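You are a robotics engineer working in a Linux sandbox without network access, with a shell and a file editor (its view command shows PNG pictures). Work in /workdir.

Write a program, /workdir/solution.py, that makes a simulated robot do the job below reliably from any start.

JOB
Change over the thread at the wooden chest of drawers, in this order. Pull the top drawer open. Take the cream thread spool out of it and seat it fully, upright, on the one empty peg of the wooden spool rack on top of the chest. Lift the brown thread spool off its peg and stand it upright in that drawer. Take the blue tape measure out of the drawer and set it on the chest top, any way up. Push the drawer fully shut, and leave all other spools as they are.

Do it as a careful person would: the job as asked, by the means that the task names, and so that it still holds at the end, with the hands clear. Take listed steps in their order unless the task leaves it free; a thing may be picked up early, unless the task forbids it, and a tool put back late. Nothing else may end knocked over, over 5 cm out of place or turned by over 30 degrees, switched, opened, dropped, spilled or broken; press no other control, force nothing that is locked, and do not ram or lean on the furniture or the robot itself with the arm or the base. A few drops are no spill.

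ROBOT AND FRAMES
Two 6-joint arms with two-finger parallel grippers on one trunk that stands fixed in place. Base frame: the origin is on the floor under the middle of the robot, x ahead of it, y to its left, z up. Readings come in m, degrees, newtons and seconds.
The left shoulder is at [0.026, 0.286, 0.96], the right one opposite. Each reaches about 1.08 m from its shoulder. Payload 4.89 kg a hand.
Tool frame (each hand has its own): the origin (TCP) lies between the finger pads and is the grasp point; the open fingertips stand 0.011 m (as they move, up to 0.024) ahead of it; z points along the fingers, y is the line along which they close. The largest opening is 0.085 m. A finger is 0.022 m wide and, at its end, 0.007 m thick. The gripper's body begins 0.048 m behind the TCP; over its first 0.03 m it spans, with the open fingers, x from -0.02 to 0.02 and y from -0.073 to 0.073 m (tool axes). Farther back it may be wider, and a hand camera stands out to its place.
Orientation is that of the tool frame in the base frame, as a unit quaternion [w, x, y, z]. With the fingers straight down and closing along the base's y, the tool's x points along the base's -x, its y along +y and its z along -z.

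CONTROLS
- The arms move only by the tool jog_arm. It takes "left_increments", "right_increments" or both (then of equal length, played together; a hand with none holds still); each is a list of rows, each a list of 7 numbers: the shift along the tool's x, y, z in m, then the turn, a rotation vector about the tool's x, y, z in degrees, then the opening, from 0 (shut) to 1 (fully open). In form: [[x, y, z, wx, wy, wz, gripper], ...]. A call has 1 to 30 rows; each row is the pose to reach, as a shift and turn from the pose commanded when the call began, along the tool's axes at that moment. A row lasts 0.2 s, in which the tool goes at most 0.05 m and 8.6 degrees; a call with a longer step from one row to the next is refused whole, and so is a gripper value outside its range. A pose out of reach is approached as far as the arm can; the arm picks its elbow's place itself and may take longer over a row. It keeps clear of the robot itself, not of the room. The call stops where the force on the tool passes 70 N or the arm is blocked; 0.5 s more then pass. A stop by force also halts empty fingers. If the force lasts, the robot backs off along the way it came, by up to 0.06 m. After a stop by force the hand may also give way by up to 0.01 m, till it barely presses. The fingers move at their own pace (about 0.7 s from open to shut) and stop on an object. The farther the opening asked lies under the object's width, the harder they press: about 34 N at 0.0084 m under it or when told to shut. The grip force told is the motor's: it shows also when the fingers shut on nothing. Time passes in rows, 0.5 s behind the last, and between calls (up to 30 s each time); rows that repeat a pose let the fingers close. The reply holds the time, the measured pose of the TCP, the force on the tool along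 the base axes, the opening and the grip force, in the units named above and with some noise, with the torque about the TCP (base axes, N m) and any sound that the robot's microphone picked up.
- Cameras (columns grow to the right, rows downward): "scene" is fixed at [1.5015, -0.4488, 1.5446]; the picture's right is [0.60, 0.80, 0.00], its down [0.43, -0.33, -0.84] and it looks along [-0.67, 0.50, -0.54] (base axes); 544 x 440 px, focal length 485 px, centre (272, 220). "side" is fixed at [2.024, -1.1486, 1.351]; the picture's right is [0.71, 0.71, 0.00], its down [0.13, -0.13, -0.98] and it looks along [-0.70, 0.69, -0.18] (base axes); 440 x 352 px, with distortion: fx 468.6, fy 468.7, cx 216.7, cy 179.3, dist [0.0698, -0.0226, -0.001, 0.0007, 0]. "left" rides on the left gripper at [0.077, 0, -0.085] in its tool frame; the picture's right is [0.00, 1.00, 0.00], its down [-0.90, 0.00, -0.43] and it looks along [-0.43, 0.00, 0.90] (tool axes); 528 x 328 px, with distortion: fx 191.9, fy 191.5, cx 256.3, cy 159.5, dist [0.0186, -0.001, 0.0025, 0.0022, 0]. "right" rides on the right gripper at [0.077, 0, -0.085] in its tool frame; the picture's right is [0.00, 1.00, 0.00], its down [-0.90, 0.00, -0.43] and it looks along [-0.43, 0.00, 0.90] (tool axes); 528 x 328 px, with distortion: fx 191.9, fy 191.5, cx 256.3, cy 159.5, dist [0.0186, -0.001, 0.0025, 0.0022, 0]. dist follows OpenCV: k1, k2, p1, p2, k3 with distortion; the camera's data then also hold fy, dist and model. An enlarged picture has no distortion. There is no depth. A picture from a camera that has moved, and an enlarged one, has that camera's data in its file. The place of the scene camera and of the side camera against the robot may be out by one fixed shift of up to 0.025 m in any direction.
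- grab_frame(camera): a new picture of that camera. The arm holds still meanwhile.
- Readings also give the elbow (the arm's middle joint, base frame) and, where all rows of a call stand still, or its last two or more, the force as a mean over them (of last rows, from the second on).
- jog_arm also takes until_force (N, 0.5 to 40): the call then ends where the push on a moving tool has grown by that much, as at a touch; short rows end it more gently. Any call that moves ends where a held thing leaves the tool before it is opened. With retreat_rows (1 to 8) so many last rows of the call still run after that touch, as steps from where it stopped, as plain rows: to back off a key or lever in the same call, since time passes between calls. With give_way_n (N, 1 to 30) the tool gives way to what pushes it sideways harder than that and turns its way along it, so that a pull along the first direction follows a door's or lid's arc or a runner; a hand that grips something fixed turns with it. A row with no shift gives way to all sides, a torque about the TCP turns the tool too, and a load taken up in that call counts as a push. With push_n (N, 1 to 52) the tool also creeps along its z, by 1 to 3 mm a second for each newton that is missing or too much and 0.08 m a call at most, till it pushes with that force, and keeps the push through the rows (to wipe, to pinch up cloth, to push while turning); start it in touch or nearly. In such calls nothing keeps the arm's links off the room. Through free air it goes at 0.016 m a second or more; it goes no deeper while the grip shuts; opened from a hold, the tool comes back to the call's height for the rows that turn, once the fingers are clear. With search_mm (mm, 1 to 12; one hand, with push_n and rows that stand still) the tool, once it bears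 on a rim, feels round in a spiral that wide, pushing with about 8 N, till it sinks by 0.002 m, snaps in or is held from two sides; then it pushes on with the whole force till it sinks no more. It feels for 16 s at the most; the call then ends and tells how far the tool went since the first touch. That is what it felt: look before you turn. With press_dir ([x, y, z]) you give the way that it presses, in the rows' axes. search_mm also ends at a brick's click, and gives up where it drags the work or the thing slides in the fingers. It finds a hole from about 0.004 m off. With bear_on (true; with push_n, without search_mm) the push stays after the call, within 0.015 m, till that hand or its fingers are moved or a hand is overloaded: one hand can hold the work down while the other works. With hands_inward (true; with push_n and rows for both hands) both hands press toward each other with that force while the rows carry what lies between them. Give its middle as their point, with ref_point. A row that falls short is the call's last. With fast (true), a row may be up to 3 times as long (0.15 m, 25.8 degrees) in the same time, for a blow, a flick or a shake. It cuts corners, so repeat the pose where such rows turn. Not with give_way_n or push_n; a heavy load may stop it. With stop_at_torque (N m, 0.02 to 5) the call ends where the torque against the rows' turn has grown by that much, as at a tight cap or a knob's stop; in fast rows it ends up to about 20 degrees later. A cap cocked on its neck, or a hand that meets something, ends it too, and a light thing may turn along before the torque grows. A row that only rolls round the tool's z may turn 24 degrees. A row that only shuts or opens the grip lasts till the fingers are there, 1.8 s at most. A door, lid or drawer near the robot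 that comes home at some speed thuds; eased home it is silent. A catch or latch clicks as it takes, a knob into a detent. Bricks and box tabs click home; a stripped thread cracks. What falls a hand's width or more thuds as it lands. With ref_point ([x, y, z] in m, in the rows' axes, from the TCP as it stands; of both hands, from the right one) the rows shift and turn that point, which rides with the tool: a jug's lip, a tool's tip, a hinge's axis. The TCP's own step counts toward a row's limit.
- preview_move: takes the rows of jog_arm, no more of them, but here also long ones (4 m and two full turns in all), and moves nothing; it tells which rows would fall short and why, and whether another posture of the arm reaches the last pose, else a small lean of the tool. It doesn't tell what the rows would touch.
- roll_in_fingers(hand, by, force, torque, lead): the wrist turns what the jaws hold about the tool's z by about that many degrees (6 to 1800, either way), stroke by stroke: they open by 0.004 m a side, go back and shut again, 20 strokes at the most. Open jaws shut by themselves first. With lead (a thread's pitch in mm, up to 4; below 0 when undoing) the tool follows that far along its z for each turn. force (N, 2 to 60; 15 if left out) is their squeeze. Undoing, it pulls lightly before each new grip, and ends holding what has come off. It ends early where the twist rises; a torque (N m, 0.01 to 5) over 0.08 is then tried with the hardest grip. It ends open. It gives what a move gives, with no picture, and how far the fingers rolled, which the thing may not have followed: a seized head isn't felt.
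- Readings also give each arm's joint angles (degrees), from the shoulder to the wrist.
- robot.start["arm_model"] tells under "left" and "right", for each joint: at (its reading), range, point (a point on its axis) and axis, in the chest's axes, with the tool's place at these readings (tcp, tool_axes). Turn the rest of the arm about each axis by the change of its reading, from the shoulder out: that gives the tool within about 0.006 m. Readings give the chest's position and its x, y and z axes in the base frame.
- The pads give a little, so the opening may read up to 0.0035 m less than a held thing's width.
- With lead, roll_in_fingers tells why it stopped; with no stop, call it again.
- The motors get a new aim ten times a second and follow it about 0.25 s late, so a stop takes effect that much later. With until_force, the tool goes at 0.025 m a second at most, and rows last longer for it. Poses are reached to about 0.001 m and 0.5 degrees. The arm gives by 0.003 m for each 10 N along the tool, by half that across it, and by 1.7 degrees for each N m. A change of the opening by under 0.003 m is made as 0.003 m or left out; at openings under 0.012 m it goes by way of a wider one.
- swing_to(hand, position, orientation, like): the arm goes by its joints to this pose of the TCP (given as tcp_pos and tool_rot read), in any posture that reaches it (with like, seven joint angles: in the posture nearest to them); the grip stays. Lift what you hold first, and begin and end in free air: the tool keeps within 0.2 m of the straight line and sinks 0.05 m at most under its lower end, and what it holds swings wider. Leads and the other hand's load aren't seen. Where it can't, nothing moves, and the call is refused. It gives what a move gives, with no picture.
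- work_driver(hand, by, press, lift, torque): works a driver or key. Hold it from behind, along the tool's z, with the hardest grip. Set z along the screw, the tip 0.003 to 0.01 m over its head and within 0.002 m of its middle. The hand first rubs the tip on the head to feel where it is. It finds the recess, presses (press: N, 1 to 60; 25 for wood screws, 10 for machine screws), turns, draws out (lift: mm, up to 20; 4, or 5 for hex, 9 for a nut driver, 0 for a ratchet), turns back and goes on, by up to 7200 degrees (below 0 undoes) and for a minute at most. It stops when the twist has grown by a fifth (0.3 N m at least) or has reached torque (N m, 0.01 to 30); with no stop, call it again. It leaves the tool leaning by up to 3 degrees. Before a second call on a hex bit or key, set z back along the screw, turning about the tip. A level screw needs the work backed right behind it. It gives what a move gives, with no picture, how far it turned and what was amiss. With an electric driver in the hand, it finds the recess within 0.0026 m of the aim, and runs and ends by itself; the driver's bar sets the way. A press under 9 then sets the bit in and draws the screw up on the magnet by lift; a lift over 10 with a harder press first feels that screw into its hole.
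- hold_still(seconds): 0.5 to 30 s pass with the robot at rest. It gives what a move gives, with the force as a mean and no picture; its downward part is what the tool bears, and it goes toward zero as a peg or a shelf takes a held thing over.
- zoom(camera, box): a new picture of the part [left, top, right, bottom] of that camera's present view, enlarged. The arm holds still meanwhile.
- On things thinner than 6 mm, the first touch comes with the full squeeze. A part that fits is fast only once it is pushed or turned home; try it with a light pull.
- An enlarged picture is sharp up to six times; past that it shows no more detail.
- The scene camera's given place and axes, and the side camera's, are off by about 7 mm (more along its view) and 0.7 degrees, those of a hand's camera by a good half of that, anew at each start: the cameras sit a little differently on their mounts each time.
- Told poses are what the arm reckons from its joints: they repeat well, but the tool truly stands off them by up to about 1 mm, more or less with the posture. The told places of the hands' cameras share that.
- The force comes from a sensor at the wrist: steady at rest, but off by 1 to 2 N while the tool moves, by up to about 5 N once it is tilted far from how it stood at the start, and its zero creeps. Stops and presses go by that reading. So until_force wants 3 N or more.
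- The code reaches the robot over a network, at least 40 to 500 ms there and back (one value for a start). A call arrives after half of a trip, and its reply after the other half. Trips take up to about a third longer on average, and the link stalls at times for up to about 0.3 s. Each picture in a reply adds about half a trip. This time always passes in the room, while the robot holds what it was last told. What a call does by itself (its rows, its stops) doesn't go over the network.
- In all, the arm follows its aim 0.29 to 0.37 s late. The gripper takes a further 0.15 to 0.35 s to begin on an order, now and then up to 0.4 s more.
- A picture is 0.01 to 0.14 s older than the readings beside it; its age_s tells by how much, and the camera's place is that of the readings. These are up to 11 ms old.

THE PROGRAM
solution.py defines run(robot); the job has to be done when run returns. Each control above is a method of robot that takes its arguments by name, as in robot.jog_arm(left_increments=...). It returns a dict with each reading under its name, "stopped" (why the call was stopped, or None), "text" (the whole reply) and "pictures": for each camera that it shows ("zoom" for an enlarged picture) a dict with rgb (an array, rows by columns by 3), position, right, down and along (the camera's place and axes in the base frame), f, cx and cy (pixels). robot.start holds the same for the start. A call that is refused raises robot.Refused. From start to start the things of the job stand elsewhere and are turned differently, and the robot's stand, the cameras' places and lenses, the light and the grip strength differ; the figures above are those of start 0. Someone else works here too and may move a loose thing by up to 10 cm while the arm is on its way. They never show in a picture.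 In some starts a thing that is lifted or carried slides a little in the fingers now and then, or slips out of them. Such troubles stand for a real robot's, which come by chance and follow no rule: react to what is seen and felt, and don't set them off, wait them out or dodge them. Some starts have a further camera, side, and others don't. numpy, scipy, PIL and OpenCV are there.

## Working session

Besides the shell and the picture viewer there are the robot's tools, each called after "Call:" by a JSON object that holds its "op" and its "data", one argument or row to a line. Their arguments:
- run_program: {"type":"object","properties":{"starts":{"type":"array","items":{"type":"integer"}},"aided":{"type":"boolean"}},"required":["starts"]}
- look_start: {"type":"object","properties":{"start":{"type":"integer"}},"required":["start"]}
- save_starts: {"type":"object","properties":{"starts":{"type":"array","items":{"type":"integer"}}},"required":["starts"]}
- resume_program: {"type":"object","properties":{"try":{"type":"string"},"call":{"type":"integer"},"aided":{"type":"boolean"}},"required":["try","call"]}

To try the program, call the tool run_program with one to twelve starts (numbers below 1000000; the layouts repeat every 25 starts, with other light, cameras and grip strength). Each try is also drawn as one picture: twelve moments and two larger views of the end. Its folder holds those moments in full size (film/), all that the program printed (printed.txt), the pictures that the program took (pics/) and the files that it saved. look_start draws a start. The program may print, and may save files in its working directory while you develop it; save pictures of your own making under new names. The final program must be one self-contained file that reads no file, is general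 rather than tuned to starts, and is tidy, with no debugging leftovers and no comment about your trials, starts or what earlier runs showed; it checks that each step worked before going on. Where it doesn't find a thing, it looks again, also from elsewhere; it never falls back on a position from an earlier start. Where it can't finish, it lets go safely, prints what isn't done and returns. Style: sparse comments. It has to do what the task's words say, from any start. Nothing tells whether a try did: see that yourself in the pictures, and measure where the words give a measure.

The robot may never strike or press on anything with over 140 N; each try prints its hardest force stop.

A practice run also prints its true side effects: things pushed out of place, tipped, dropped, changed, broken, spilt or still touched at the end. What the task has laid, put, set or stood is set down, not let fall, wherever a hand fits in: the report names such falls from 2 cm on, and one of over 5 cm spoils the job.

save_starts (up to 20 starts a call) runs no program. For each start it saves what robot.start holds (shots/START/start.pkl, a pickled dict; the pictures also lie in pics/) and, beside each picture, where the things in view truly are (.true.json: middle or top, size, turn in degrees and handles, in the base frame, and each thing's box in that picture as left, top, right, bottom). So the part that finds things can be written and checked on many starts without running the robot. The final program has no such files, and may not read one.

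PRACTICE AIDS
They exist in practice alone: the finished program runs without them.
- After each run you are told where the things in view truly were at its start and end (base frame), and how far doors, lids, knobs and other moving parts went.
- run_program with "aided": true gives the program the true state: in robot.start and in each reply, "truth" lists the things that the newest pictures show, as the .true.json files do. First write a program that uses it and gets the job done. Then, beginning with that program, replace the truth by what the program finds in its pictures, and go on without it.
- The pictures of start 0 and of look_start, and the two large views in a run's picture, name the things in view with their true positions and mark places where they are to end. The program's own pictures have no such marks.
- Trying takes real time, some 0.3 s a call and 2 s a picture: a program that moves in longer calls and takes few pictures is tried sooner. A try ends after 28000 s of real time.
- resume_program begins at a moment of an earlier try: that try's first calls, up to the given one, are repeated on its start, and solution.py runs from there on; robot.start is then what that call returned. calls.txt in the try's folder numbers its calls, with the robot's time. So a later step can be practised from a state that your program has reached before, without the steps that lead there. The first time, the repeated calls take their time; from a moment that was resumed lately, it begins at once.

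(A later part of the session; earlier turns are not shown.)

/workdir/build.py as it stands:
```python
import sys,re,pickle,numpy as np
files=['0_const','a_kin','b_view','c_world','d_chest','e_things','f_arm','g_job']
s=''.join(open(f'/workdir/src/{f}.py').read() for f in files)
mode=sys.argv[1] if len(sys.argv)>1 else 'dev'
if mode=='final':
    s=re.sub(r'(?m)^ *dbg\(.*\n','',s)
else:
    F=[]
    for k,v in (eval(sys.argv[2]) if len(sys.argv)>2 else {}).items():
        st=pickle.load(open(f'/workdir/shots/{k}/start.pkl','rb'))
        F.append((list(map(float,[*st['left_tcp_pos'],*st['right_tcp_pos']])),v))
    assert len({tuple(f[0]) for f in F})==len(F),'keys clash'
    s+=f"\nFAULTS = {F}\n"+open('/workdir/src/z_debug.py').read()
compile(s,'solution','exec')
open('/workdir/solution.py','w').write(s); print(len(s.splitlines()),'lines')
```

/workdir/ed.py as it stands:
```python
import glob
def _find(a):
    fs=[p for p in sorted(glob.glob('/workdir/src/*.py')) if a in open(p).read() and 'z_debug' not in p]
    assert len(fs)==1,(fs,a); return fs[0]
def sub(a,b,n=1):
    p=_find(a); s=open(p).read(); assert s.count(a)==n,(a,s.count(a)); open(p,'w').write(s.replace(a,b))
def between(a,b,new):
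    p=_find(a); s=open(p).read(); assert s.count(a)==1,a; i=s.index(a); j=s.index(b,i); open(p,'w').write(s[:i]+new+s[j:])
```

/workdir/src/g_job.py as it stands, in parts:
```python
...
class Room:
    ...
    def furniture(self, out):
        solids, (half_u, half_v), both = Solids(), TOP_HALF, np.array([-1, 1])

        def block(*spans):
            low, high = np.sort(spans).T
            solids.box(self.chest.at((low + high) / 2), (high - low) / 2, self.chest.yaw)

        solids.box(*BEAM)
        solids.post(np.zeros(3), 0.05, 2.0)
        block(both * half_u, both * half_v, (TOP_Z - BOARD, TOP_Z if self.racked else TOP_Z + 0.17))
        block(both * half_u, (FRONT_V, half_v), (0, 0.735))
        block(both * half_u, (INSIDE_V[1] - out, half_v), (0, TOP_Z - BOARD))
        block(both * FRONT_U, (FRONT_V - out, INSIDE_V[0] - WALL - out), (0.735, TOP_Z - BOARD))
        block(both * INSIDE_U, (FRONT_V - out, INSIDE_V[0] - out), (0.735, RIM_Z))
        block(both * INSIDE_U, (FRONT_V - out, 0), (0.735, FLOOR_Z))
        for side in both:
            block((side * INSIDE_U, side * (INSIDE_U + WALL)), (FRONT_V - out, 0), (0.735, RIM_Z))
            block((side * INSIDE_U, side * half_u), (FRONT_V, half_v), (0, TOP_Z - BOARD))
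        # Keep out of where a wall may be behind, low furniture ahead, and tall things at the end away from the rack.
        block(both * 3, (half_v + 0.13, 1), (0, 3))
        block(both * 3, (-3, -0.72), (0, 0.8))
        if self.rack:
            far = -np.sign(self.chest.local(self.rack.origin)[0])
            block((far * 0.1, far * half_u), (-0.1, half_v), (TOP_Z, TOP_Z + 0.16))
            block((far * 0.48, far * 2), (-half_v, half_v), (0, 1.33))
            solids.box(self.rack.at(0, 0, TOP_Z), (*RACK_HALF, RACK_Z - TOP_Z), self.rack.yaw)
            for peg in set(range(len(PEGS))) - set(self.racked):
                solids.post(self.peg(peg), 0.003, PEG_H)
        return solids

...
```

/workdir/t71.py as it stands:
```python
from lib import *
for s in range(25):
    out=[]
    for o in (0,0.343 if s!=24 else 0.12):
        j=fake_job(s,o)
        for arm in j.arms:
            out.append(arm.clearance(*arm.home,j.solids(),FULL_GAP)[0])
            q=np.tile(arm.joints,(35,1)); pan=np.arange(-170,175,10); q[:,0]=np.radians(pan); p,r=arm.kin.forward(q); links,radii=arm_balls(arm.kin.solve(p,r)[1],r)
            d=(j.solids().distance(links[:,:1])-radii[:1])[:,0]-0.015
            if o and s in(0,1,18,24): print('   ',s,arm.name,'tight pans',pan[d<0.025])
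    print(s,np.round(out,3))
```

View /workdir/v/a.png

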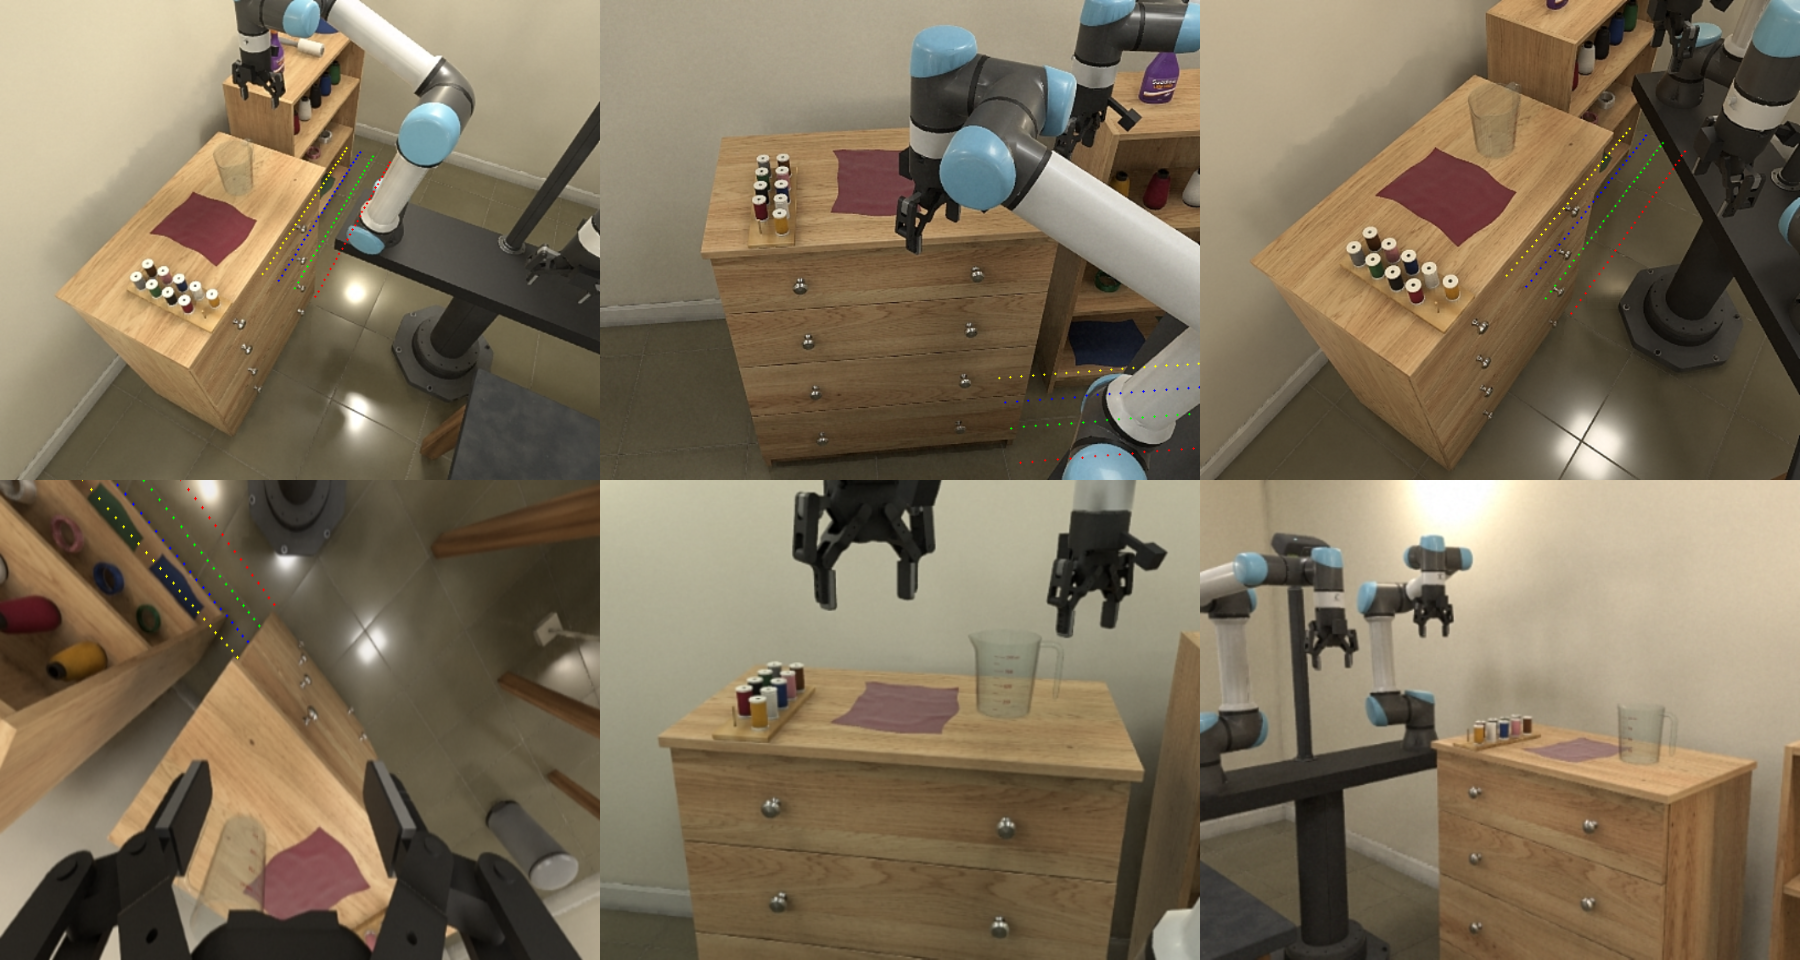

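```bash
cd /workdir; cat > e13.py <<'E'
from ed import *
sub('block((far * 0.48, far * 2), (-half_v, half_v), (0, 1.33))','block((far * 0.48, far * 2), (-0.08, 1), (0, 1.33))')
E
python3 e13.py; python3 t71.py | head -12; python3 build.py dev; cat src/e_things.py
```

```text
    0 left tight pans [-170 -160 -150  150  160  170]
    0 right tight pans []
0 [0.049 0.049 0.049 0.049]
    1 left tight pans []
    1 right tight pans [-170 -160 -150 -140 -130 -120 -110 -100  -90  -80  170]
1 [0.049 0.04  0.049 0.04 ]
2 [0.049 0.049 0.049 0.049]
3 [0.049 0.048 0.049 0.048]
4 [0.048 0.037 0.048 0.037]
5 [0.048 0.048 0.048 0.048]
6 [0.048 0.048 0.048 0.048]
7 [0.049 0.049 0.049 0.049]
1892 lines


def attitudes(headings, leans):
    return np.array([tool_axes(heading, math.radians(lean)) for heading in headings for lean in leans])


class Thing:
    """A loose thing: the middle of its foot, its length, width and height, and its turn unless it stands round."""

    def __init__(self, foot, size=SPOOL_SIZE, yaw=None, colour=None):
        self.foot, self.size, self.yaw, self.colour = np.array(foot, float), np.array(size), yaw, colour
        self.middle, self.top = self.foot + UP * size[2] / 2, self.foot + UP * size[2]
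        self.lying, self.flat = yaw is not None and colour is not None, size[2] < size[1]
        self.length, self.axes = max(size), rotm(UP * (yaw or 0))

    def same(self, other, within=0.015):
        return other is not None and np.linalg.norm(self.foot - other.foot) < within

    def is_reel(self):
        return self.length < (SPOOL_H + REEL_H) / 2

    def turn_from(self, other):
        period = math.pi / (2 if self.size[:2].min() > SPOOL_H else 1)
        return 0.0 if self.yaw is None else (self.yaw - other.yaw + period / 2) % period - period / 2

    def turned(self, turn):
        return Thing(self.foot, self.size, self.yaw + turn, self.colour)

    def turned_like(self, other):
        return self.turned(math.pi * (math.cos(self.yaw - other.yaw) < 0))

    def halfway_to(self, other):
        yaw = self.yaw and self.yaw + other.turn_from(self) / 2
        return Thing((self.foot + other.foot) / 2, self.size, yaw, self.colour)

    def holds(self):
        """Grips that keep it the same way up, each with the attitudes of the hand that take it so."""
        if self.yaw is None:
            turns, ways = np.radians(np.arange(0, 360, 5)), [(0.013, 0.005, 0, 0), (0.007, 0.012, 0, 1.5)]
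        elif self.lying:
            # The pads find no hold between a reel's flanges.
            skews = (0, 15, 165) if self.is_reel() else (0, 15, 60, 75, 90, 105, 120, 165)
            turns = np.array([self.yaw])
            ways = [(0.0145, 0.0165, skew + half, 0) for skew in skews for half in (0, 180)]
        elif self.flat:
            turns, ways = self.yaw + HALF_TURNS, [(0.0145, 0.0165, skew, 0) for skew in (0, 90)]
        else:
            turns, ways = self.yaw + HALF_TURNS, [(0.028, 0, 0, 0), (0.033, 0.004, 90, 0)]
            ways += [(0.018, ahead, skew, 130 * ahead) for ahead in (0.008, 0.018) for skew in (0, -15, 15)]
        grips = [Grip(self, lean, *way) for way in ways for lean in LEANS[::1 if self.yaw is None else 2]]
        return [(grip, grip.attitudes(turns + grip.twist)) for grip in grips]

    def raising_holds(self, yaws=None):
        """Grips on a spool lying at these turns that stand it up with a quarter turn of the hand."""
        raised, yaws = upright(self.foot, self.length, self.colour), np.array([self.yaw]) if yaws is None else yaws
        return [(Grip(raised, way * lean, 0.02, 0.0175), attitudes(yaws + way * math.pi / 2, [way * (lean - 90)]))
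                for lean in range(35, 70, 5) for way in (1, -1) if way * lean in LEANS]

    def core(self):
        """The centres, in its own axes, and the radius of balls that fill it."""
        radius = self.size.min() / 2
        spans = [np.linspace(-1, 1, 3) * (s / 2 - radius) for s in self.size]
        return np.unique(np.round(list(itertools.product(*spans)), 4), axis=0), 1.2 * radius

    def hide_in(self, views):
        centres, radius = self.core()
        for view in views:
            view.hide(self.middle + centres @ self.axes.T, np.full(len(centres), radius + 0.002))

    def add_to(self, solids):
        if self.yaw is None:
            solids.post(self.foot, self.size[0] / 2, self.size[2])
        else:
            solids.box(self.middle, self.size / 2, self.yaw)


def upright(foot, height, colour):
    return Thing(foot, (*SPOOL_SIZE[:2], height), colour=colour)


class Grip:
    """How a thing sits in a leaning hand: held so far under its top and ahead of the TCP, and turned by the skew."""

    def __init__(self, thing, lean, depth, ahead, skew=0, cost=0.0):
        self.thing, self.lean = thing, lean
        # The pads square a thing up as they close on it.
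        self.skew, self.twist = math.radians(90 * round(skew / 90)), math.radians(skew - 90 * round(skew / 90))
        across = np.abs(self.attitudes(np.array([self.twist]))[0, :2, 1]) + 1e-6
        self.width = min(thing.size[:2] @ across, *((thing.size[:2] + 0.03 * across[::-1]) / across))
        self.cost = cost + 0.04 * abs(lean - 12) + 1.5 * abs(math.sin(2 * self.twist)) + 60 * self.width
        self.opening = min(self.width + (0.0095 if self.width < 0.03 else 0.015), FULL_GAP)
        rot, (centres, radius) = self.attitudes(np.zeros(1))[0], thing.core()
        self.middle = np.array([0, 0, ahead]) - rot[2] * (thing.size[2] / 2 - depth)
        self.balls = np.c_[self.middle + centres @ rot, np.full(len(centres), radius)]

    def attitudes(self, yaws):
        return attitudes(yaws + self.skew, [self.lean])

    def tcp(self, middle, rot):
        return np.asarray(middle) - rot @ self.middle

    def standing(self, foot, rot):
        return self.tcp(foot + UP * self.thing.size[2] / 2, rot)

    def left_at(self, foot, rot):
        yaw = None if self.thing.yaw is None else math.atan2(rot[0, 1], -rot[1, 1]) - self.skew
        return Thing(foot, self.thing.size, yaw, self.thing.colour)


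def side_colour(views, top):
    """The colour of a spool's thread as a share of the white of its end; None if no view shows its side."""
    samples = []
    for view in views:
        sight = view.origin - top
        toward, slope = unit(sight * (1, 1, 0)), sight[2] / max(np.hypot(*sight[:2]), 1e-6)
        across = np.cross(UP, toward)
        depths = np.arange(0.004, 0.0125, 0.001) * slope
        depths = depths[(depths > 0.006) & (depths < 0.034)]
        pts = np.array([top + toward * (SPOOL_R - 0.002) + across * d - UP * depth
                        for depth in depths for d in (-0.004, 0, 0.004)])
        if len(pts) and view.sees(np.r_[pts, [top]], 3).all():
            white = view.sample(top + 0.009 * np.array([across, -across, toward, -toward])).mean(0)
            samples.extend((view.sample(pts) / np.maximum(white, 1))[view.shows(pts)])
    return np.median(samples, 0) if samples else None


def unlike(colour, wanted):
    """How far colours are from the wanted one; the shade counts less than the hue."""
    if colour is None:
        return math.inf
    d = np.log(np.add(colour, 0.05)) - np.log(np.add(wanted, 0.05))
    shade = d.mean(-1)
    return np.hypot(np.linalg.norm(d - shade[..., None], axis=-1), 0.5 * shade)


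def find_spools(views, level):
    """The upright spools and reels on a level, each with the height that the crossing of its views gives."""
    groups = []
    for view in views:
        for point in find_discs(view, level.raised((SPOOL_H + REEL_H) / 2)):
            group = next((g for g in groups if np.linalg.norm(g[0][0] - point) < 0.018), None)
            if group is None:
                groups.append(group := [])
            group.append((point, unit(point - view.origin)))
    spools = []
    for group in groups:
        squares = [np.eye(3) - np.outer(ray, ray) for _, ray in group] + [np.outer(UP, UP) * 1e-3]
        points = [point for point, _ in group] + [group[0][0]]
        top = np.linalg.solve(sum(squares), sum(s @ p for s, p in zip(squares, points)))
        spools.append(upright([*top[:2], level.z], top[2] - level.z, side_colour(views, top)))
    return spools


def polish(cost, x, reach):
    simplex = x + np.r_[np.zeros((1, 3)), np.diag([1, 1, 30]) * reach]
    return minimize(cost, x, method="Nelder-Mead", options={"initial_simplex": simplex, "maxfev": 60}).x


def thread_map(view, colour):
    """How unlike this thread each pixel is."""
    rgb = cv2.GaussianBlur(view.rgb.astype(np.float32), (0, 0), 0.8) / view.tint
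    white = np.percentile(rgb[view.clear > 0, 0], 75) / 0.8
    return np.where(view.clear > 0, np.minimum(unlike(rgb / white, colour), 0.6), math.nan).astype(np.float32)


def thread_outline(view, middle, yaw, length, reach):
    """Points just inside and just outside the two sides and the two rims of the thread of a spool that lies here."""
    axis = np.array([-math.sin(yaw), math.cos(yaw), 0])
    side = unit(np.cross(axis, view.origin - middle))
    steps, half = np.linspace(-1, 1, 7)[:, None], THREAD_LENGTH[length] / 2
    line = steps * axis * (half - 0.0035)
    arc = THREAD_R * (np.cos(0.8 * steps) * np.cross(side, axis) + np.sin(0.8 * steps) * side)
    return middle + np.array([[line + s * side * (THREAD_R + d) for s in (-1, 1)]
                              + [arc + s * axis * (half + d) for s in (-1, 1)] for d in (-reach, reach)])


def find_lying(views, level, colour, length):
    """The spool of this colour that lies on its side on a level, or None."""
    step, images = 0.002, [thread_map(view, colour) for view in views]
    grid = level.raised(1.3 * SPOOL_R, 0.02).grid(step)
    flats = np.array([view.sample_seen(grid, image) for view, image in zip(views, images)])
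    flat = (np.nansum(flats, 0) + 0.003) / (np.isfinite(flats).sum(0) + 0.01)
    v, u = np.mgrid[-18:19, -18:19] * step
    body, end = THREAD_LENGTH[length] / 2 - 0.0045, THREAD_LENGTH[length] / 2 + 0.0075
    patches = [(0, 0, body, 0.009)] + [(0, s * 0.021, body, 0.003) for s in (-1, 1)]
    patches += [(s * end, 0, 0.004, 0.009) for s in (-1, 1)]
    starts = []
    for yaw in np.arange(16) * math.pi / 16:
        across, along = u * math.cos(yaw) + v * math.sin(yaw), v * math.cos(yaw) - u * math.sin(yaw)
        kernels = [(np.abs(along - a) <= half_a) & (np.abs(across - b) <= half_b) for a, b, half_a, half_b in patches]
        inside, *around = (cv2.filter2D(flat, -1, kernel / kernel.sum()) for kernel in kernels)
        score = np.min(around, 0) - 1.3 * inside
        starts.append((score.max(), np.r_[grid.reshape(-1, 3)[score.argmax(), :2], level.yaw + yaw]))

    def edges(x):
        middle = np.r_[x[:2], level.z + SPOOL_R]
        inner, outer = np.dstack([view.sample_seen(thread_outline(view, middle, x[2], length, 0.0025), image)
                                  for view, image in zip(views, images)])
        return np.nansum(outer - inner, 1) / np.maximum(np.isfinite(outer - inner).sum(1), 7)

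    fits = [polish(lambda x: -edges(x).sum(), x + shift * np.array([-math.sin(x[2]), math.cos(x[2]), 0]), 0.003)
            for _, x in sorted(starts, key=lambda s: -s[0])[:4] for shift in (0, -0.008, 0.008)]
    x = max(fits, key=lambda x: edges(x).min())
    dbg("lyingfit", max(s[0] for s in starts), x, edges(x))
    return Thing([*x[:2], level.z], (2 * SPOOL_R, length, 2 * SPOOL_R), x[2], colour) if edges(x).min() > 0.04 else None


def fit_closely(view, spool):
    """A lying spool, fitted to the sharp edges of its thread in a close view."""
    light = np.log(cv2.GaussianBlur(view.rgb.astype(np.float32), (0, 0), 1.2) + 12)

    def cost(reach, x):
        outline = thread_outline(view, np.r_[x[:2], spool.middle[2]], x[2], spool.length, reach)
        inner, outer = view.sample(outline, light)
        return -np.sqrt(np.linalg.norm(outer - inner, axis=-1)).sum()

    rough, fine = functools.partial(cost, 0.0015), functools.partial(cost, 0.0006)
    starts = [np.r_[spool.foot[:2], spool.yaw + turn] for turn in (-0.15, 0, 0.15)]
    x = min((polish(fine, polish(rough, start, 0.0015), 0.0006) for start in starts), key=fine)
    return Thing([*x[:2], spool.foot[2]], spool.size, x[2], spool.colour)


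def thread_grain(view, middle, axis, start):
    """The fine mottling of a spool's thread, unrolled about its axis and weighted, and the weights."""
    turn, modes = np.linspace(0, 2 * math.pi, 208, endpoint=False), ("nearest", "wrap")
    outward = np.outer(np.cos(turn), start) + np.outer(np.sin(turn), np.cross(axis, start))
    pts = middle + THREAD_R * outward + np.linspace(-0.02, 0.02, 101)[:, None, None] * axis
    rgb = view.sample(pts, cv2.GaussianBlur(view.rgb.astype(np.float32), (0, 0), 0.7)) / 255
    facing = dot(unit(view.origin - pts), outward)
    shown = (facing > 0.25) & view.shows(pts)
    if shown.any():
        shown = minimum_filter(shown & (unlike(rgb, np.median(rgb[shown], 0)) < 0.25), 5, mode=modes)

    def blur(values, sigma):
        total, share = (gaussian_filter(a, sigma, mode=modes) for a in (values * shown, 1.0 * shown))
        return total / (share + 1e-6)

    light = blur(np.log(rgb.sum(2) + 0.04), 0.6)
    grain = (light - blur(light, 2)) * shown
    for way in (0, 1):
        grain -= shown * grain.sum(way, keepdims=True) / (shown.sum(way, keepdims=True) + 1e-6)
    weights = shown * facing / (1 + blur(grain ** 2, 3) / 0.004 ** 2)
    return np.array([np.clip(grain, -0.03, 0.03) * weights, weights])


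def likeness(grain, other):
    """How well two grains agree at each turn, in multiples of what chance gives."""
    def correlation(a, b):
        return np.fft.irfft2(np.fft.rfft2(a) * np.fft.rfft2(b).conj(), a.shape)[np.arange(-4, 5)]

    grain, other = (values / (weights + 0.3 * weights.max() + 1e-9) for values, weights in (grain, other))
    scatter = np.abs(correlation(grain ** 2, other ** 2))
    return np.max(correlation(grain, other) / np.sqrt(scatter + 0.001 * scatter.max() + 1e-30), 0) / 3.2


def bore_evidence(view, reel):
    """How plainly a view shows a bore in the end of a lying reel that is taken for its top."""
    across, axis, _ = reel.axes.T
    end, span = reel.middle + axis * reel.length / 2, np.linspace(-0.007, 0.007, 15)
    light = view.sample(end + span[:, None, None] * across + span[:, None] * UP)[..., 1]
    return 45 * max(dot(unit(view.origin - end), axis) - 0.15, 0) * (0.55 - light.min() / np.median(light))


def top_evidence(sightings, grain):
    """How plainly views show that a lying spool's top is the end that it is taken to be.

    A reel has a bore in its top alone. A spool's ends are alike, but its grain matches the given one only one way up.
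    """
    if sightings[0][1].is_reel():
        return sum(bore_evidence(view, reel) - bore_evidence(view, reel.turned(math.pi)) for view, reel in sightings)
    seen = [thread_grain(view, spool.middle, spool.axes[:, 1], UP) for view, spool in sightings]
    as_taken, other_way = (sum(likeness(own[:, ::way, ::way], grain) for own in seen).max() for way in (1, -1))
    return (as_taken - other_way) / math.sqrt(len(seen))


def tape_case(flat):
    """Points on the tape measure's case, round above and squarer below, and its size."""
    turn = np.arange(16) * math.pi / 8
    circle = np.c_[np.cos(turn), np.sin(turn)]
    corners = [(s * 0.0205, -0.018) + circle[8:] * 0.016 for s in (-1, 1)]
    layers = [(np.concatenate([circle * 0.034, *corners]), 0.015), (circle * 0.024, 0.018)]
    pts = np.concatenate([np.insert(profile, 1, s * side, 1) for profile, side in layers for s in (-1, 1)])
    order = [0, 2, 1] if flat else [0, 1, 2]
    size = np.array(TAPE_SIZE)[order]
    return pts[:, order] + UP * size[2] / 2, size


def dark_blue_patch(view, level):
    """The middle of the largest dark patch with blue in it that lies over a level."""
    rgb = cv2.GaussianBlur(view.rgb.astype(np.float32), (0, 0), 0.8)
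    grid = level.grid(0.01)
    shown = view.shows(grid)
    if shown.sum() < 20:
        return None
    blue = (rgb[..., 2] > 1.15 * rgb[..., 0] + 5) & (rgb[..., 2] > 1.1 * rgb[..., 1])
    limit = 0.5 * np.percentile(view.sample(grid, rgb)[shown, 0], 60)
    dark = (rgb[..., 0] < np.minimum(limit, 1.45 * rgb[..., 1] + 5)) | blue
    n = max(int(0.008 * view.focal[0] / max(view.origin[2] - level.z, 0.1)), 3)
    dark = cv2.morphologyEx(dark.astype(np.uint8) * view.clear, cv2.MORPH_OPEN, np.ones((n, n)))
    best = (0.0007, None)
    for contour in cv2.findContours(dark, cv2.RETR_EXTERNAL, cv2.CHAIN_APPROX_NONE)[0]:
        flat = view.hit(contour[:, 0], level.middle + UP * TAPE_SIZE[2] / 2)
        inside = cv2.drawContours(np.zeros_like(dark), [contour], 0, 1, -1) > 0
        area = cv2.contourArea(flat[:, :2].astype(np.float32))
        if best[0] < area < 0.01 and level.covers(flat.mean(0)) and blue[inside].mean() > 0.02:
            best = (area, flat.mean(0))
    return best[1]


def outline_contrast(view, light, pts, step):
    """How much darker it is just inside the outline of these points than just outside."""
    hull = cv2.convexHull(view.project(pts).astype(np.float32))[:, 0]
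    ring = np.r_[hull, hull[:1]]
    along = np.r_[0, np.cumsum(np.linalg.norm(np.diff(ring, axis=0), axis=1))]
    px = np.column_stack([np.interp(np.linspace(0, along[-1], 61), along, axis) for axis in ring.T])
    middles, outward = (px[1:] + px[:-1]) / 2, unit(np.diff(px, axis=0))[:, ::-1] * (step, -step)
    outer, inner = (cv2.remap(light, (middles + s * outward)[None].astype(np.float32), None, cv2.INTER_LINEAR,
                              borderValue=math.nan)[0] for s in (1, -1))
    contrast = np.clip(outer - inner, -0.2, 0.5)
    return np.nansum(contrast) / max(np.isfinite(contrast).sum(), 42)


def find_tape(views, level, postures=(False, True)):
    """The tape measure, on its edge or flat, from the fit of its case to the edges in the views."""
    patches = [(view, dark_blue_patch(view, level)) for view in views]
    patches = [(view, middle) for view, middle in patches if middle is not None]
    if not patches:
        return None
    guess = np.median([middle for _, middle in patches], 0)

    def cost(blur, shape):
        layers = []
        for view, _ in patches:
            sigma = max(blur * view.focal[0] / np.linalg.norm(view.origin - guess), 0.6)
            light = cv2.GaussianBlur(np.log(view.rgb[..., 0].astype(np.float32) + 12), (0, 0), sigma)
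            layers.append((view, np.where(view.clear > 0, light, np.float32(math.nan)), 1.5 * sigma))
        return lambda x: -np.mean([outline_contrast(view, light, Frame(*x).at(shape + UP * level.z), step)
                                   for view, light, step in layers])

    fits = []
    for flat in postures:
        shape, size = tape_case(flat)
        rough, fine = cost(0.003, shape), cost(0.001, shape)
        places = guess[:2] + np.array(list(itertools.product(np.arange(-3, 4) * 0.007, repeat=2)))
        starts = [min(((*place, yaw) for place in places), key=rough)
                  for yaw in np.arange(0, math.pi * (1 + flat), math.pi / (4 if flat else 12))]
        for start in sorted(starts, key=rough)[:5]:
            x = polish(fine, polish(rough, start, 0.004), 0.0015)
            fits.append((-fine(x), Thing([*x[:2], level.z], size, x[2])))
    contrast, tape = max(fits, key=lambda fit: fit[0])
    dbg("tapefit", [round(fit[0], 2) for fit in fits], tape)
    return tape if contrast > 0.2 else None


def wood_tint(views, top):
    """The camera's colour cast, from how it shows the chest's top."""
    pts = top.points(0.02)
    return np.median(np.concatenate([view.sample(pts)[view.shows(pts)] for view in views]), 0) / WOOD / 255


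def bare_spots(views, top):
    """Points of the chest's top, each with the radius of bare wood round it."""
    step = 0.005
    grid = top.grid(step)
    votes = np.zeros(grid.shape[:2])
    for view in views:
        log = view.sample(grid, np.log(cv2.GaussianBlur(view.rgb.astype(np.float32), (0, 0), 1.0) + 12))
        shown = view.shows(grid)
        if shown.any():
            d = log - np.median(log[shown], 0)
            bare = (np.abs(d[..., 0] - d[..., 1]) < 0.14) & (np.abs(d[..., 1] - d[..., 2]) < 0.2) & (d[..., 1] > -0.5)
            votes += shown * np.where(bare, 1, -1)
    free = cv2.medianBlur((votes > 0).astype(np.uint8), 3)
    room = cv2.distanceTransform(np.pad(free, 1), cv2.DIST_L2, 5)[1:-1, 1:-1] * step - step
    return grid[::2, ::2].reshape(-1, 3), room[::2, ::2].ravel()


def knob_offset(view, chest, knob):
    """How far along the front the metal knob lies from where it is expected; None if none is there."""
    span = np.arange(-0.04, 0.0401, 0.001)
    across, upward = np.meshgrid(span, span)
    rising = unit(np.cross(chest.axes[:, 0], knob - view.origin))
    grid = knob + across[..., None] * chest.axes[:, 0] + upward[..., None] * rising
    warmth, shown = view.sample(grid, warmth_and_light(view.rgb))[..., 0], view.shows(grid)
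    metal = (warmth < np.median(warmth[shown]) - 0.15) & shown & (np.hypot(across, upward) < 0.03)
    return across[metal].mean() if 300 < metal.sum() < 1600 else None
```

Call:
{"op": "run_program", "data": {
  "starts": [133,134,135,136,137,138,139,140,141,142,143,144]
}}

```text
start 133: the program ran to its end; ended at 303 s after 114 calls; force stops 0; side effects: none; picture: runs/030_start133/film.png
truly, at the start (base frame, m): top notions chest drawer middle [1.0, 0.228, 0.81], slid to 0.0 (shut 0.0, open 0.343); free peg top [0.727, 0.106, 0.962], turned 0.0 degrees; thread spool middle [0.773, 0.314, 0.989], turned 0.0 degrees; notions chest top top [1.0, 0.295, 0.95], turned 0.0 degrees; thread spool middle [0.727, 0.21, 0.989], turned 0.0 degrees; thread spool middle [0.727, 0.262, 0.989], turned 0.0 degrees; thread spool middle [0.727, 0.158, 0.989], turned 0.0 degrees; thread spool middle [0.727, 0.314, 0.989], turned 0.0 degrees; thread spool middle [0.773, 0.21, 0.989], turned 0.0 degrees; thread spool middle [0.773, 0.262, 0.989], turned 0.0 degrees; thread spool middle [0.773, 0.158, 0.989], turned 0.0 degrees; spool rack middle [0.75, 0.21, 0.975], turned 0.0 degrees; thread spool middle [0.773, 0.106, 0.989], turned 0.0 degrees
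truly, at the end (base frame, m): top notions chest drawer middle [1.0, 0.228, 0.81], slid to 0.0 (shut 0.0, open 0.343); thread spool middle [0.727, 0.107, 0.989], turned -49.0 degrees; free peg top [0.727, 0.106, 0.962], turned 0.0 degrees; thread spool middle [0.702, 0.244, 0.796], turned -65.0 degrees; tape measure middle [0.662, 0.134, 0.983], turned -120.0 degrees; notions chest top top [1.0, 0.295, 0.95], turned 0.0 degrees; thread spool middle [0.727, 0.21, 0.989], turned 0.0 degrees; thread spool middle [0.727, 0.262, 0.989], turned 0.0 degrees; thread spool middle [0.727, 0.158, 0.989], turned 0.0 degrees; thread spool middle [0.727, 0.314, 0.989], turned 0.0 degrees; thread spool middle [0.773, 0.21, 0.989], turned 0.0 degrees; thread spool middle [0.773, 0.262, 0.989], turned 0.0 degrees; thread spool middle [0.773, 0.158, 0.989], turned 0.0 degrees; spool rack middle [0.75, 0.21, 0.975], turned 0.0 degrees; thread spool middle [0.773, 0.106, 0.989], turned 0.0 degrees
truly, parts that move: top notions chest drawer slides from 0 (shut) to 343 (open) mm: 0 at the start, 0 to 343 on the way, 0 at the end; second notions chest drawer slides from 0 (shut) to 343 (open) mm: 0 at the start, 0 to 0 on the way, 0 at the end
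Done.

start 134: the program ran to its end; ended at 290 s after 101 calls; force stops 0; side effects: none; picture: runs/030_start134/film.png
truly, at the start (base frame, m): top notions chest drawer middle [0.797, 0.051, 0.81], slid to 0.0 (shut 0.0, open 0.343); free peg top [0.904, 0.33, 0.962], turned -135.0 degrees; thread spool middle [1.019, 0.151, 0.989], turned -135.0 degrees; notions chest top top [0.845, 0.004, 0.95], turned -135.0 degrees; measuring jug middle [0.704, -0.138, 1.022], turned -135.0 degrees
truly, at the end (base frame, m): top notions chest drawer middle [0.797, 0.051, 0.81], slid to 0.0 (shut 0.0, open 0.343); thread spool middle [0.905, 0.33, 0.989], turned -146.0 degrees; free peg top [0.904, 0.33, 0.962], turned -135.0 degrees; thread spool middle [0.822, -0.056, 0.796], turned 120.0 degrees; tape measure middle [0.827, 0.22, 0.983], turned -150.0 degrees; notions chest top top [0.845, 0.004, 0.95], turned -135.0 degrees; measuring jug middle [0.704, -0.138, 1.022], turned -135.0 degrees
truly, parts that move: top notions chest drawer slides from 0 (shut) to 343 (open) mm: 0 at the start, 0 to 343 on the way, 0 at the end; second notions chest drawer slides from 0 (shut) to 343 (open) mm: 0 at the start, 0 to 0 on the way, 0 at the end
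Done.

start 135: the program ran to its end; ended at 294 s after 101 calls; force stops 0; side effects: none; picture: runs/030_start135/film.png
truly, at the start (base frame, m): top notions chest drawer middle [0.797, 0.051, 0.81], slid to 0.0 (shut 0.0, open 0.343); free peg top [0.904, 0.33, 0.962], turned -135.0 degrees; thread spool middle [1.019, 0.151, 0.989], turned -135.0 degrees; notions chest top top [0.845, 0.004, 0.95], turned -135.0 degrees; measuring jug middle [0.704, -0.138, 1.022], turned -135.0 degrees
truly, at the end (base frame, m): top notions chest drawer middle [0.797, 0.051, 0.81], slid to -0.0 (shut 0.0, open 0.343); thread spool middle [0.904, 0.33, 0.989], turned 160.0 degrees; free peg top [0.904, 0.33, 0.962], turned -135.0 degrees; thread spool middle [0.807, -0.071, 0.796], turned 105.0 degrees; tape measure middle [0.833, 0.227, 0.983], turned -165.0 degrees; notions chest top top [0.845, 0.004, 0.95], turned -135.0 degrees; measuring jug middle [0.704, -0.138, 1.022], turned -135.0 degrees
truly, parts that move: top notions chest drawer slides from 0 (shut) to 343 (open) mm: 0 at the start, 0 to 343 on the way, -0 at the end; second notions chest drawer slides from 0 (shut) to 343 (open) mm: 0 at the start, 0 to 0 on the way, 0 at the end
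Done.

start 136: the program ran to its end; ended at 598 s after 261 calls; force stops 0; side effects: none; picture: runs/030_start136/film.png
truly, at the start (base frame, m): top notions chest drawer middle [1.0, 0.228, 0.81], slid to 0.0 (shut 0.0, open 0.343); free peg top [0.727, 0.106, 0.962], turned 0.0 degrees; thread spool middle [0.773, 0.314, 0.989], turned 0.0 degrees; notions chest top top [1.0, 0.295, 0.95], turned 0.0 degrees; thread spool middle [0.727, 0.21, 0.989], turned 0.0 degrees; thread spool middle [0.727, 0.158, 0.989], turned 0.0 degrees; thread spool middle [0.727, 0.262, 0.989], turned 0.0 degrees; thread spool middle [0.727, 0.314, 0.989], turned 0.0 degrees; thread spool middle [0.773, 0.21, 0.989], turned 0.0 degrees; spool rack middle [0.75, 0.21, 0.975], turned 0.0 degrees; thread spool middle [0.773, 0.158, 0.989], turned 0.0 degrees; thread spool middle [0.773, 0.262, 0.989], turned 0.0 degrees; thread spool middle [0.773, 0.106, 0.989], turned 0.0 degrees
truly, at the end (base frame, m): top notions chest drawer middle [1.0, 0.228, 0.81], slid to -0.0 (shut 0.0, open 0.343); thread spool middle [0.727, 0.105, 0.989], turned 147.0 degrees; free peg top [0.727, 0.106, 0.962], turned 0.0 degrees; thread spool middle [0.702, 0.302, 0.796], turned 22.0 degrees; tape measure middle [0.66, 0.131, 0.983], turned -132.0 degrees; notions chest top top [1.0, 0.295, 0.95], turned 0.0 degrees; thread spool middle [0.727, 0.21, 0.989], turned 0.0 degrees; thread spool middle [0.727, 0.158, 0.989], turned 0.0 degrees; thread spool middle [0.727, 0.262, 0.989], turned 0.0 degrees; thread spool middle [0.727, 0.314, 0.989], turned 0.0 degrees; thread spool middle [0.773, 0.21, 0.989], turned 0.0 degrees; thread spool middle [0.773, 0.158, 0.989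], turned 0.0 degrees; spool rack middle [0.75, 0.21, 0.975], turned 0.0 degrees; thread spool middle [0.773, 0.262, 0.989], turned 0.0 degrees; thread spool middle [0.773, 0.106, 0.989], turned 0.0 degrees
truly, parts that move: top notions chest drawer slides from 0 (shut) to 343 (open) mm: 0 at the start, 0 to 343 on the way, -0 at the end; second notions chest drawer slides from 0 (shut) to 343 (open) mm: 0 at the start, 0 to 0 on the way, 0 at the end
seat cream: the right arm was stopped: stopped in row 15 (right hand): the held thing left the tool; the commanded pose is now the measured one
seat cream: the right arm was stopped: stopped in row 6 (right hand): the held thing left the tool; the commanded pose is now the measured one
seat cream: the right arm was stopped: stopped in row 6 (right hand): the held thing left the tool; the commanded pose is now the measured one
Done.

start 137: the program ran to its end; ended at 262 s after 98 calls; force stops 0; side effects: none; picture: runs/030_start137/film.png
truly, at the start (base frame, m): top notions chest drawer middle [0.797, 0.051, 0.81], slid to 0.0 (shut 0.0, open 0.343); free peg top [0.904, 0.33, 0.962], turned -135.0 degrees; thread spool middle [1.019, 0.151, 0.989], turned -135.0 degrees; notions chest top top [0.845, 0.004, 0.95], turned -135.0 degrees; measuring jug middle [0.704, -0.138, 1.022], turned -135.0 degrees
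truly, at the end (base frame, m): top notions chest drawer middle [0.797, 0.051, 0.81], slid to 0.0 (shut 0.0, open 0.343); thread spool middle [0.905, 0.33, 0.989], turned -90.0 degrees; free peg top [0.904, 0.33, 0.962], turned -135.0 degrees; thread spool middle [0.878, -0.001, 0.796], turned 82.0 degrees; tape measure middle [0.621, 0.014, 0.983], turned 89.0 degrees; notions chest top top [0.845, 0.004, 0.95], turned -135.0 degrees; measuring jug middle [0.704, -0.138, 1.022], turned -135.0 degrees
truly, parts that move: top notions chest drawer slides from 0 (shut) to 343 (open) mm: 0 at the start, 0 to 343 on the way, 0 at the end; second notions chest drawer slides from 0 (shut) to 343 (open) mm: 0 at the start, 0 to 0 on the way, 0 at the end
Done.

start 138: the program ran to its end; ended at 297 s after 115 calls; force stops 0; side effects: none; picture: runs/030_start138/film.png
truly, at the start (base frame, m): top notions chest drawer middle [1.0, 0.228, 0.81], slid to 0.0 (shut 0.0, open 0.343); free peg top [0.727, 0.106, 0.962], turned 0.0 degrees; thread spool middle [0.773, 0.314, 0.989], turned 0.0 degrees; notions chest top top [1.0, 0.295, 0.95], turned 0.0 degrees
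truly, at the end (base frame, m): top notions chest drawer middle [1.0, 0.228, 0.81], slid to 0.0 (shut 0.0, open 0.343); thread spool middle [0.728, 0.106, 0.989], turned 26.0 degrees; free peg top [0.727, 0.106, 0.962], turned 0.0 degrees; thread spool middle [0.703, 0.223, 0.796], turned -176.0 degrees; tape measure middle [0.662, 0.27, 0.983], turned 105.0 degrees; notions chest top top [1.0, 0.295, 0.95], turned 0.0 degrees
truly, parts that move: top notions chest drawer slides from 0 (shut) to 343 (open) mm: 0 at the start, 0 to 343 on the way, 0 at the end; second notions chest drawer slides from 0 (shut) to 343 (open) mm: 0 at the start, 0 to 0 on the way, 0 at the end
Done.

start 139: the program ran to its end; ended at 281 s after 101 calls; force stops 0; side effects: none; picture: runs/030_start139/film.png
truly, at the start (base frame, m): top notions chest drawer middle [0.797, 0.051, 0.81], slid to 0.0 (shut 0.0, open 0.343); free peg top [0.904, 0.33, 0.962], turned -135.0 degrees; thread spool middle [1.019, 0.151, 0.989], turned -135.0 degrees; notions chest top top [0.845, 0.004, 0.95], turned -135.0 degrees; measuring jug middle [0.704, -0.138, 1.022], turned -135.0 degrees
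truly, at the end (base frame, m): top notions chest drawer middle [0.797, 0.051, 0.81], slid to 0.0 (shut 0.0, open 0.343); thread spool middle [0.904, 0.33, 0.989], turned -91.0 degrees; free peg top [0.904, 0.33, 0.962], turned -135.0 degrees; thread spool middle [0.821, -0.058, 0.796], turned 105.0 degrees; tape measure middle [0.834, 0.225, 0.983], turned 15.0 degrees; notions chest top top [0.845, 0.004, 0.95], turned -135.0 degrees; measuring jug middle [0.704, -0.138, 1.022], turned -135.0 degrees
truly, parts that move: top notions chest drawer slides from 0 (shut) to 343 (open) mm: 0 at the start, 0 to 343 on the way, 0 at the end; second notions chest drawer slides from 0 (shut) to 343 (open) mm: 0 at the start, 0 to 0 on the way, 0 at the end
Done.

start 140: the program ran to its end; ended at 276 s after 102 calls; force stops 0; side effects: none; picture: runs/030_start140/film.png
truly, at the start (base frame, m): top notions chest drawer middle [0.797, 0.051, 0.81], slid to 0.0 (shut 0.0, open 0.343); free peg top [0.904, 0.33, 0.962], turned -135.0 degrees; thread spool middle [1.019, 0.151, 0.989], turned -135.0 degrees; notions chest top top [0.845, 0.004, 0.95], turned -135.0 degrees; measuring jug middle [0.704, -0.138, 1.022], turned -135.0 degrees; fabric offcut middle [0.847, 0.012, 0.951], its own corners [[1.019, -0.011, 0.95], [0.847, 0.175, 0.952], [0.692, 0.04, 0.951], [0.864, -0.145, 0.955]], 100% lying open
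truly, at the end (base frame, m): top notions chest drawer middle [0.797, 0.051, 0.81], slid to 0.0 (shut 0.0, open 0.343); thread spool middle [0.904, 0.329, 0.989], turned -112.0 degrees; free peg top [0.904, 0.33, 0.962], turned -135.0 degrees; thread spool middle [0.821, -0.058, 0.796], turned 120.0 degrees; tape measure middle [0.833, 0.225, 0.983], turned -120.0 degrees; notions chest top top [0.845, 0.004, 0.95], turned -135.0 degrees; measuring jug middle [0.704, -0.138, 1.022], turned -135.0 degrees; fabric offcut middle [0.847, 0.012, 0.951], its own corners [[1.019, -0.011, 0.95], [0.847, 0.175, 0.952], [0.692, 0.04, 0.951], [0.864, -0.145, 0.955]], 100% lying open
truly, parts that move: top notions chest drawer slides from 0 (shut) to 343 (open) mm: 0 at the start, 0 to 343 on the way, 0 at the end; second notions chest drawer slides from 0 (shut) to 343 (open) mm: 0 at the start, 0 to 0 on the way, 0 at the end
Done.

start 141: the program ran to its end; ended at 288 s after 104 calls; force stops 0; side effects: none; picture: runs/030_start141/film.png
truly, at the start (base frame, m): top notions chest drawer middle [0.797, 0.051, 0.81], slid to -0.0 (shut 0.0, open 0.343); free peg top [0.904, 0.33, 0.962], turned -135.0 degrees; thread spool middle [1.019, 0.151, 0.989], turned -135.0 degrees; notions chest top top [0.845, 0.004, 0.95], turned -135.0 degrees; measuring jug middle [0.704, -0.138, 1.022], turned -135.0 degrees
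truly, at the end (base frame, m): top notions chest drawer middle [0.797, 0.051, 0.81], slid to 0.0 (shut 0.0, open 0.343); thread spool middle [0.904, 0.331, 0.989], turned -8.0 degrees; free peg top [0.903, 0.33, 0.962], turned -135.0 degrees; thread spool middle [0.822, -0.056, 0.796], turned 92.0 degrees; tape measure middle [0.834, 0.226, 0.983], turned 15.0 degrees; notions chest top top [0.845, 0.004, 0.95], turned -135.0 degrees; measuring jug middle [0.704, -0.138, 1.022], turned -135.0 degrees
truly, parts that move: top notions chest drawer slides from 0 (shut) to 343 (open) mm: -0 at the start, -0 to 343 on the way, 0 at the end; second notions chest drawer slides from 0 (shut) to 343 (open) mm: 0 at the start, 0 to 0 on the way, 0 at the end
Done.

start 142: the program ran to its end; ended at 287 s after 101 calls; force stops 0; side effects: none; picture: runs/030_start142/film.png
truly, at the start (base frame, m): top notions chest drawer middle [0.797, 0.051, 0.81], slid to 0.0 (shut 0.0, open 0.343); free peg top [0.904, 0.33, 0.962], turned -135.0 degrees; thread spool middle [1.019, 0.151, 0.989], turned -135.0 degrees; notions chest top top [0.845, 0.004, 0.95], turned -135.0 degrees; measuring jug middle [0.704, -0.138, 1.022], turned -135.0 degrees; fabric offcut middle [0.847, 0.012, 0.951], its own corners [[1.019, -0.011, 0.95], [0.847, 0.175, 0.952], [0.692, 0.04, 0.951], [0.864, -0.145, 0.955]], 100% lying open
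truly, at the end (base frame, m): top notions chest drawer middle [0.797, 0.051, 0.81], slid to 0.0 (shut 0.0, open 0.343); thread spool middle [0.905, 0.33, 0.989], turned -7.0 degrees; free peg top [0.904, 0.33, 0.962], turned -135.0 degrees; thread spool middle [0.808, -0.071, 0.796], turned 128.0 degrees; tape measure middle [0.835, 0.227, 0.983], turned -60.0 degrees; notions chest top top [0.845, 0.004, 0.95], turned -135.0 degrees; measuring jug middle [0.704, -0.138, 1.022], turned -135.0 degrees; fabric offcut middle [0.847, 0.012, 0.951], its own corners [[1.019, -0.011, 0.95], [0.847, 0.175, 0.952], [0.692, 0.04, 0.951], [0.864, -0.145, 0.955]], 100% lying open
truly, parts that move: top notions chest drawer slides from 0 (shut) to 343 (open) mm: 0 at the start, 0 to 343 on the way, 0 at the end; second notions chest drawer slides from 0 (shut) to 343 (open) mm: 0 at the start, 0 to 0 on the way, 0 at the end
Done.

start 143: the program ran to its end; ended at 302 s after 116 calls; force stops 0; side effects: none; picture: runs/030_start143/film.png
truly, at the start (base frame, m): top notions chest drawer middle [0.9, 0.228, 0.81], slid to 0.0 (shut 0.0, open 0.343); free peg top [0.627, 0.106, 0.962], turned 0.0 degrees; thread spool middle [0.673, 0.314, 0.989], turned 0.0 degrees; notions chest top top [0.9, 0.295, 0.95], turned 0.0 degrees; thread spool middle [0.627, 0.21, 0.989], turned 0.0 degrees; thread spool middle [0.627, 0.262, 0.989], turned 0.0 degrees; thread spool middle [0.627, 0.158, 0.989], turned 0.0 degrees; thread spool middle [0.627, 0.314, 0.989], turned 0.0 degrees; thread spool middle [0.673, 0.21, 0.989], turned 0.0 degrees; thread spool middle [0.673, 0.262, 0.989], turned 0.0 degrees; thread spool middle [0.673, 0.158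, 0.989], turned 0.0 degrees; spool rack middle [0.65, 0.21, 0.975], turned 0.0 degrees; thread spool middle [0.673, 0.106, 0.989], turned 0.0 degrees
truly, at the end (base frame, m): top notions chest drawer middle [0.9, 0.228, 0.81], slid to -0.0 (shut 0.0, open 0.343); thread spool middle [0.628, 0.106, 0.989], turned -170.0 degrees; free peg top [0.627, 0.106, 0.962], turned 0.0 degrees; thread spool middle [0.639, 0.223, 0.796], turned -59.0 degrees; tape measure middle [0.81, 0.119, 0.983], turned 60.0 degrees; notions chest top top [0.9, 0.295, 0.95], turned 0.0 degrees; thread spool middle [0.627, 0.21, 0.989], turned 0.0 degrees; thread spool middle [0.627, 0.262, 0.989], turned 0.0 degrees; thread spool middle [0.627, 0.158, 0.989], turned 0.0 degrees; thread spool middle [0.627, 0.314, 0.989], turned 0.0 degrees; thread spool middle [0.673, 0.21, 0.989], turned 0.0 degrees; thread spool middle [0.673, 0.262, 0.989], turned 0.0 degrees; thread spool middle [0.673, 0.158, 0.989], turned 0.0 degrees; spool rack middle [0.65, 0.21, 0.975], turned 0.0 degrees; thread spool middle [0.673, 0.106, 0.989], turned 0.0 degrees
truly, parts that move: top notions chest drawer slides from 0 (shut) to 343 (open) mm: 0 at the start, 0 to 343 on the way, -0 at the end; second notions chest drawer slides from 0 (shut) to 343 (open) mm: 0 at the start, 0 to 0 on the way, 0 at the end
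Done.

start 144: the program ran to its end; ended at 305 s after 118 calls; force stops 0; side effects: none; picture: runs/030_start144/film.png
truly, at the start (base frame, m): top notions chest drawer middle [0.9, 0.228, 0.81], slid to 0.0 (shut 0.0, open 0.343); free peg top [0.627, 0.106, 0.962], turned 0.0 degrees; thread spool middle [0.673, 0.314, 0.989], turned 0.0 degrees; notions chest top top [0.9, 0.295, 0.95], turned 0.0 degrees; thread spool middle [0.627, 0.21, 0.989], turned 0.0 degrees; thread spool middle [0.627, 0.158, 0.989], turned 0.0 degrees; thread spool middle [0.627, 0.262, 0.989], turned 0.0 degrees; thread spool middle [0.673, 0.21, 0.989], turned 0.0 degrees; thread spool middle [0.673, 0.158, 0.989], turned 0.0 degrees; thread spool middle [0.627, 0.314, 0.989], turned 0.0 degrees; thread spool middle [0.673, 0.262, 0.989], turned 0.0 degrees; thread spool middle [0.673, 0.106, 0.989], turned 0.0 degrees; spool rack middle [0.65, 0.21, 0.975], turned 0.0 degrees
truly, at the end (base frame, m): top notions chest drawer middle [0.9, 0.228, 0.81], slid to 0.0 (shut 0.0, open 0.343); thread spool middle [0.627, 0.106, 0.989], turned -68.0 degrees; free peg top [0.627, 0.106, 0.962], turned 0.0 degrees; thread spool middle [0.603, 0.242, 0.796], turned -65.0 degrees; tape measure middle [0.78, 0.12, 0.983], turned -89.0 degrees; notions chest top top [0.9, 0.295, 0.95], turned 0.0 degrees; thread spool middle [0.627, 0.21, 0.989], turned 0.0 degrees; thread spool middle [0.627, 0.158, 0.989], turned 0.0 degrees; thread spool middle [0.627, 0.262, 0.989], turned 0.0 degrees; thread spool middle [0.673, 0.21, 0.989], turned 0.0 degrees; thread spool middle [0.673, 0.158, 0.989], turned 0.0 degrees; thread spool middle [0.627, 0.314, 0.989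], turned 0.0 degrees; thread spool middle [0.673, 0.262, 0.989], turned 0.0 degrees; thread spool middle [0.673, 0.106, 0.989], turned 0.0 degrees; spool rack middle [0.65, 0.21, 0.975], turned 0.0 degrees
truly, parts that move: top notions chest drawer slides from 0 (shut) to 343 (open) mm: 0 at the start, 0 to 343 on the way, 0 at the end; second notions chest drawer slides from 0 (shut) to 343 (open) mm: 0 at the start, 0 to 0 on the way, 0 at the end
Done.
```

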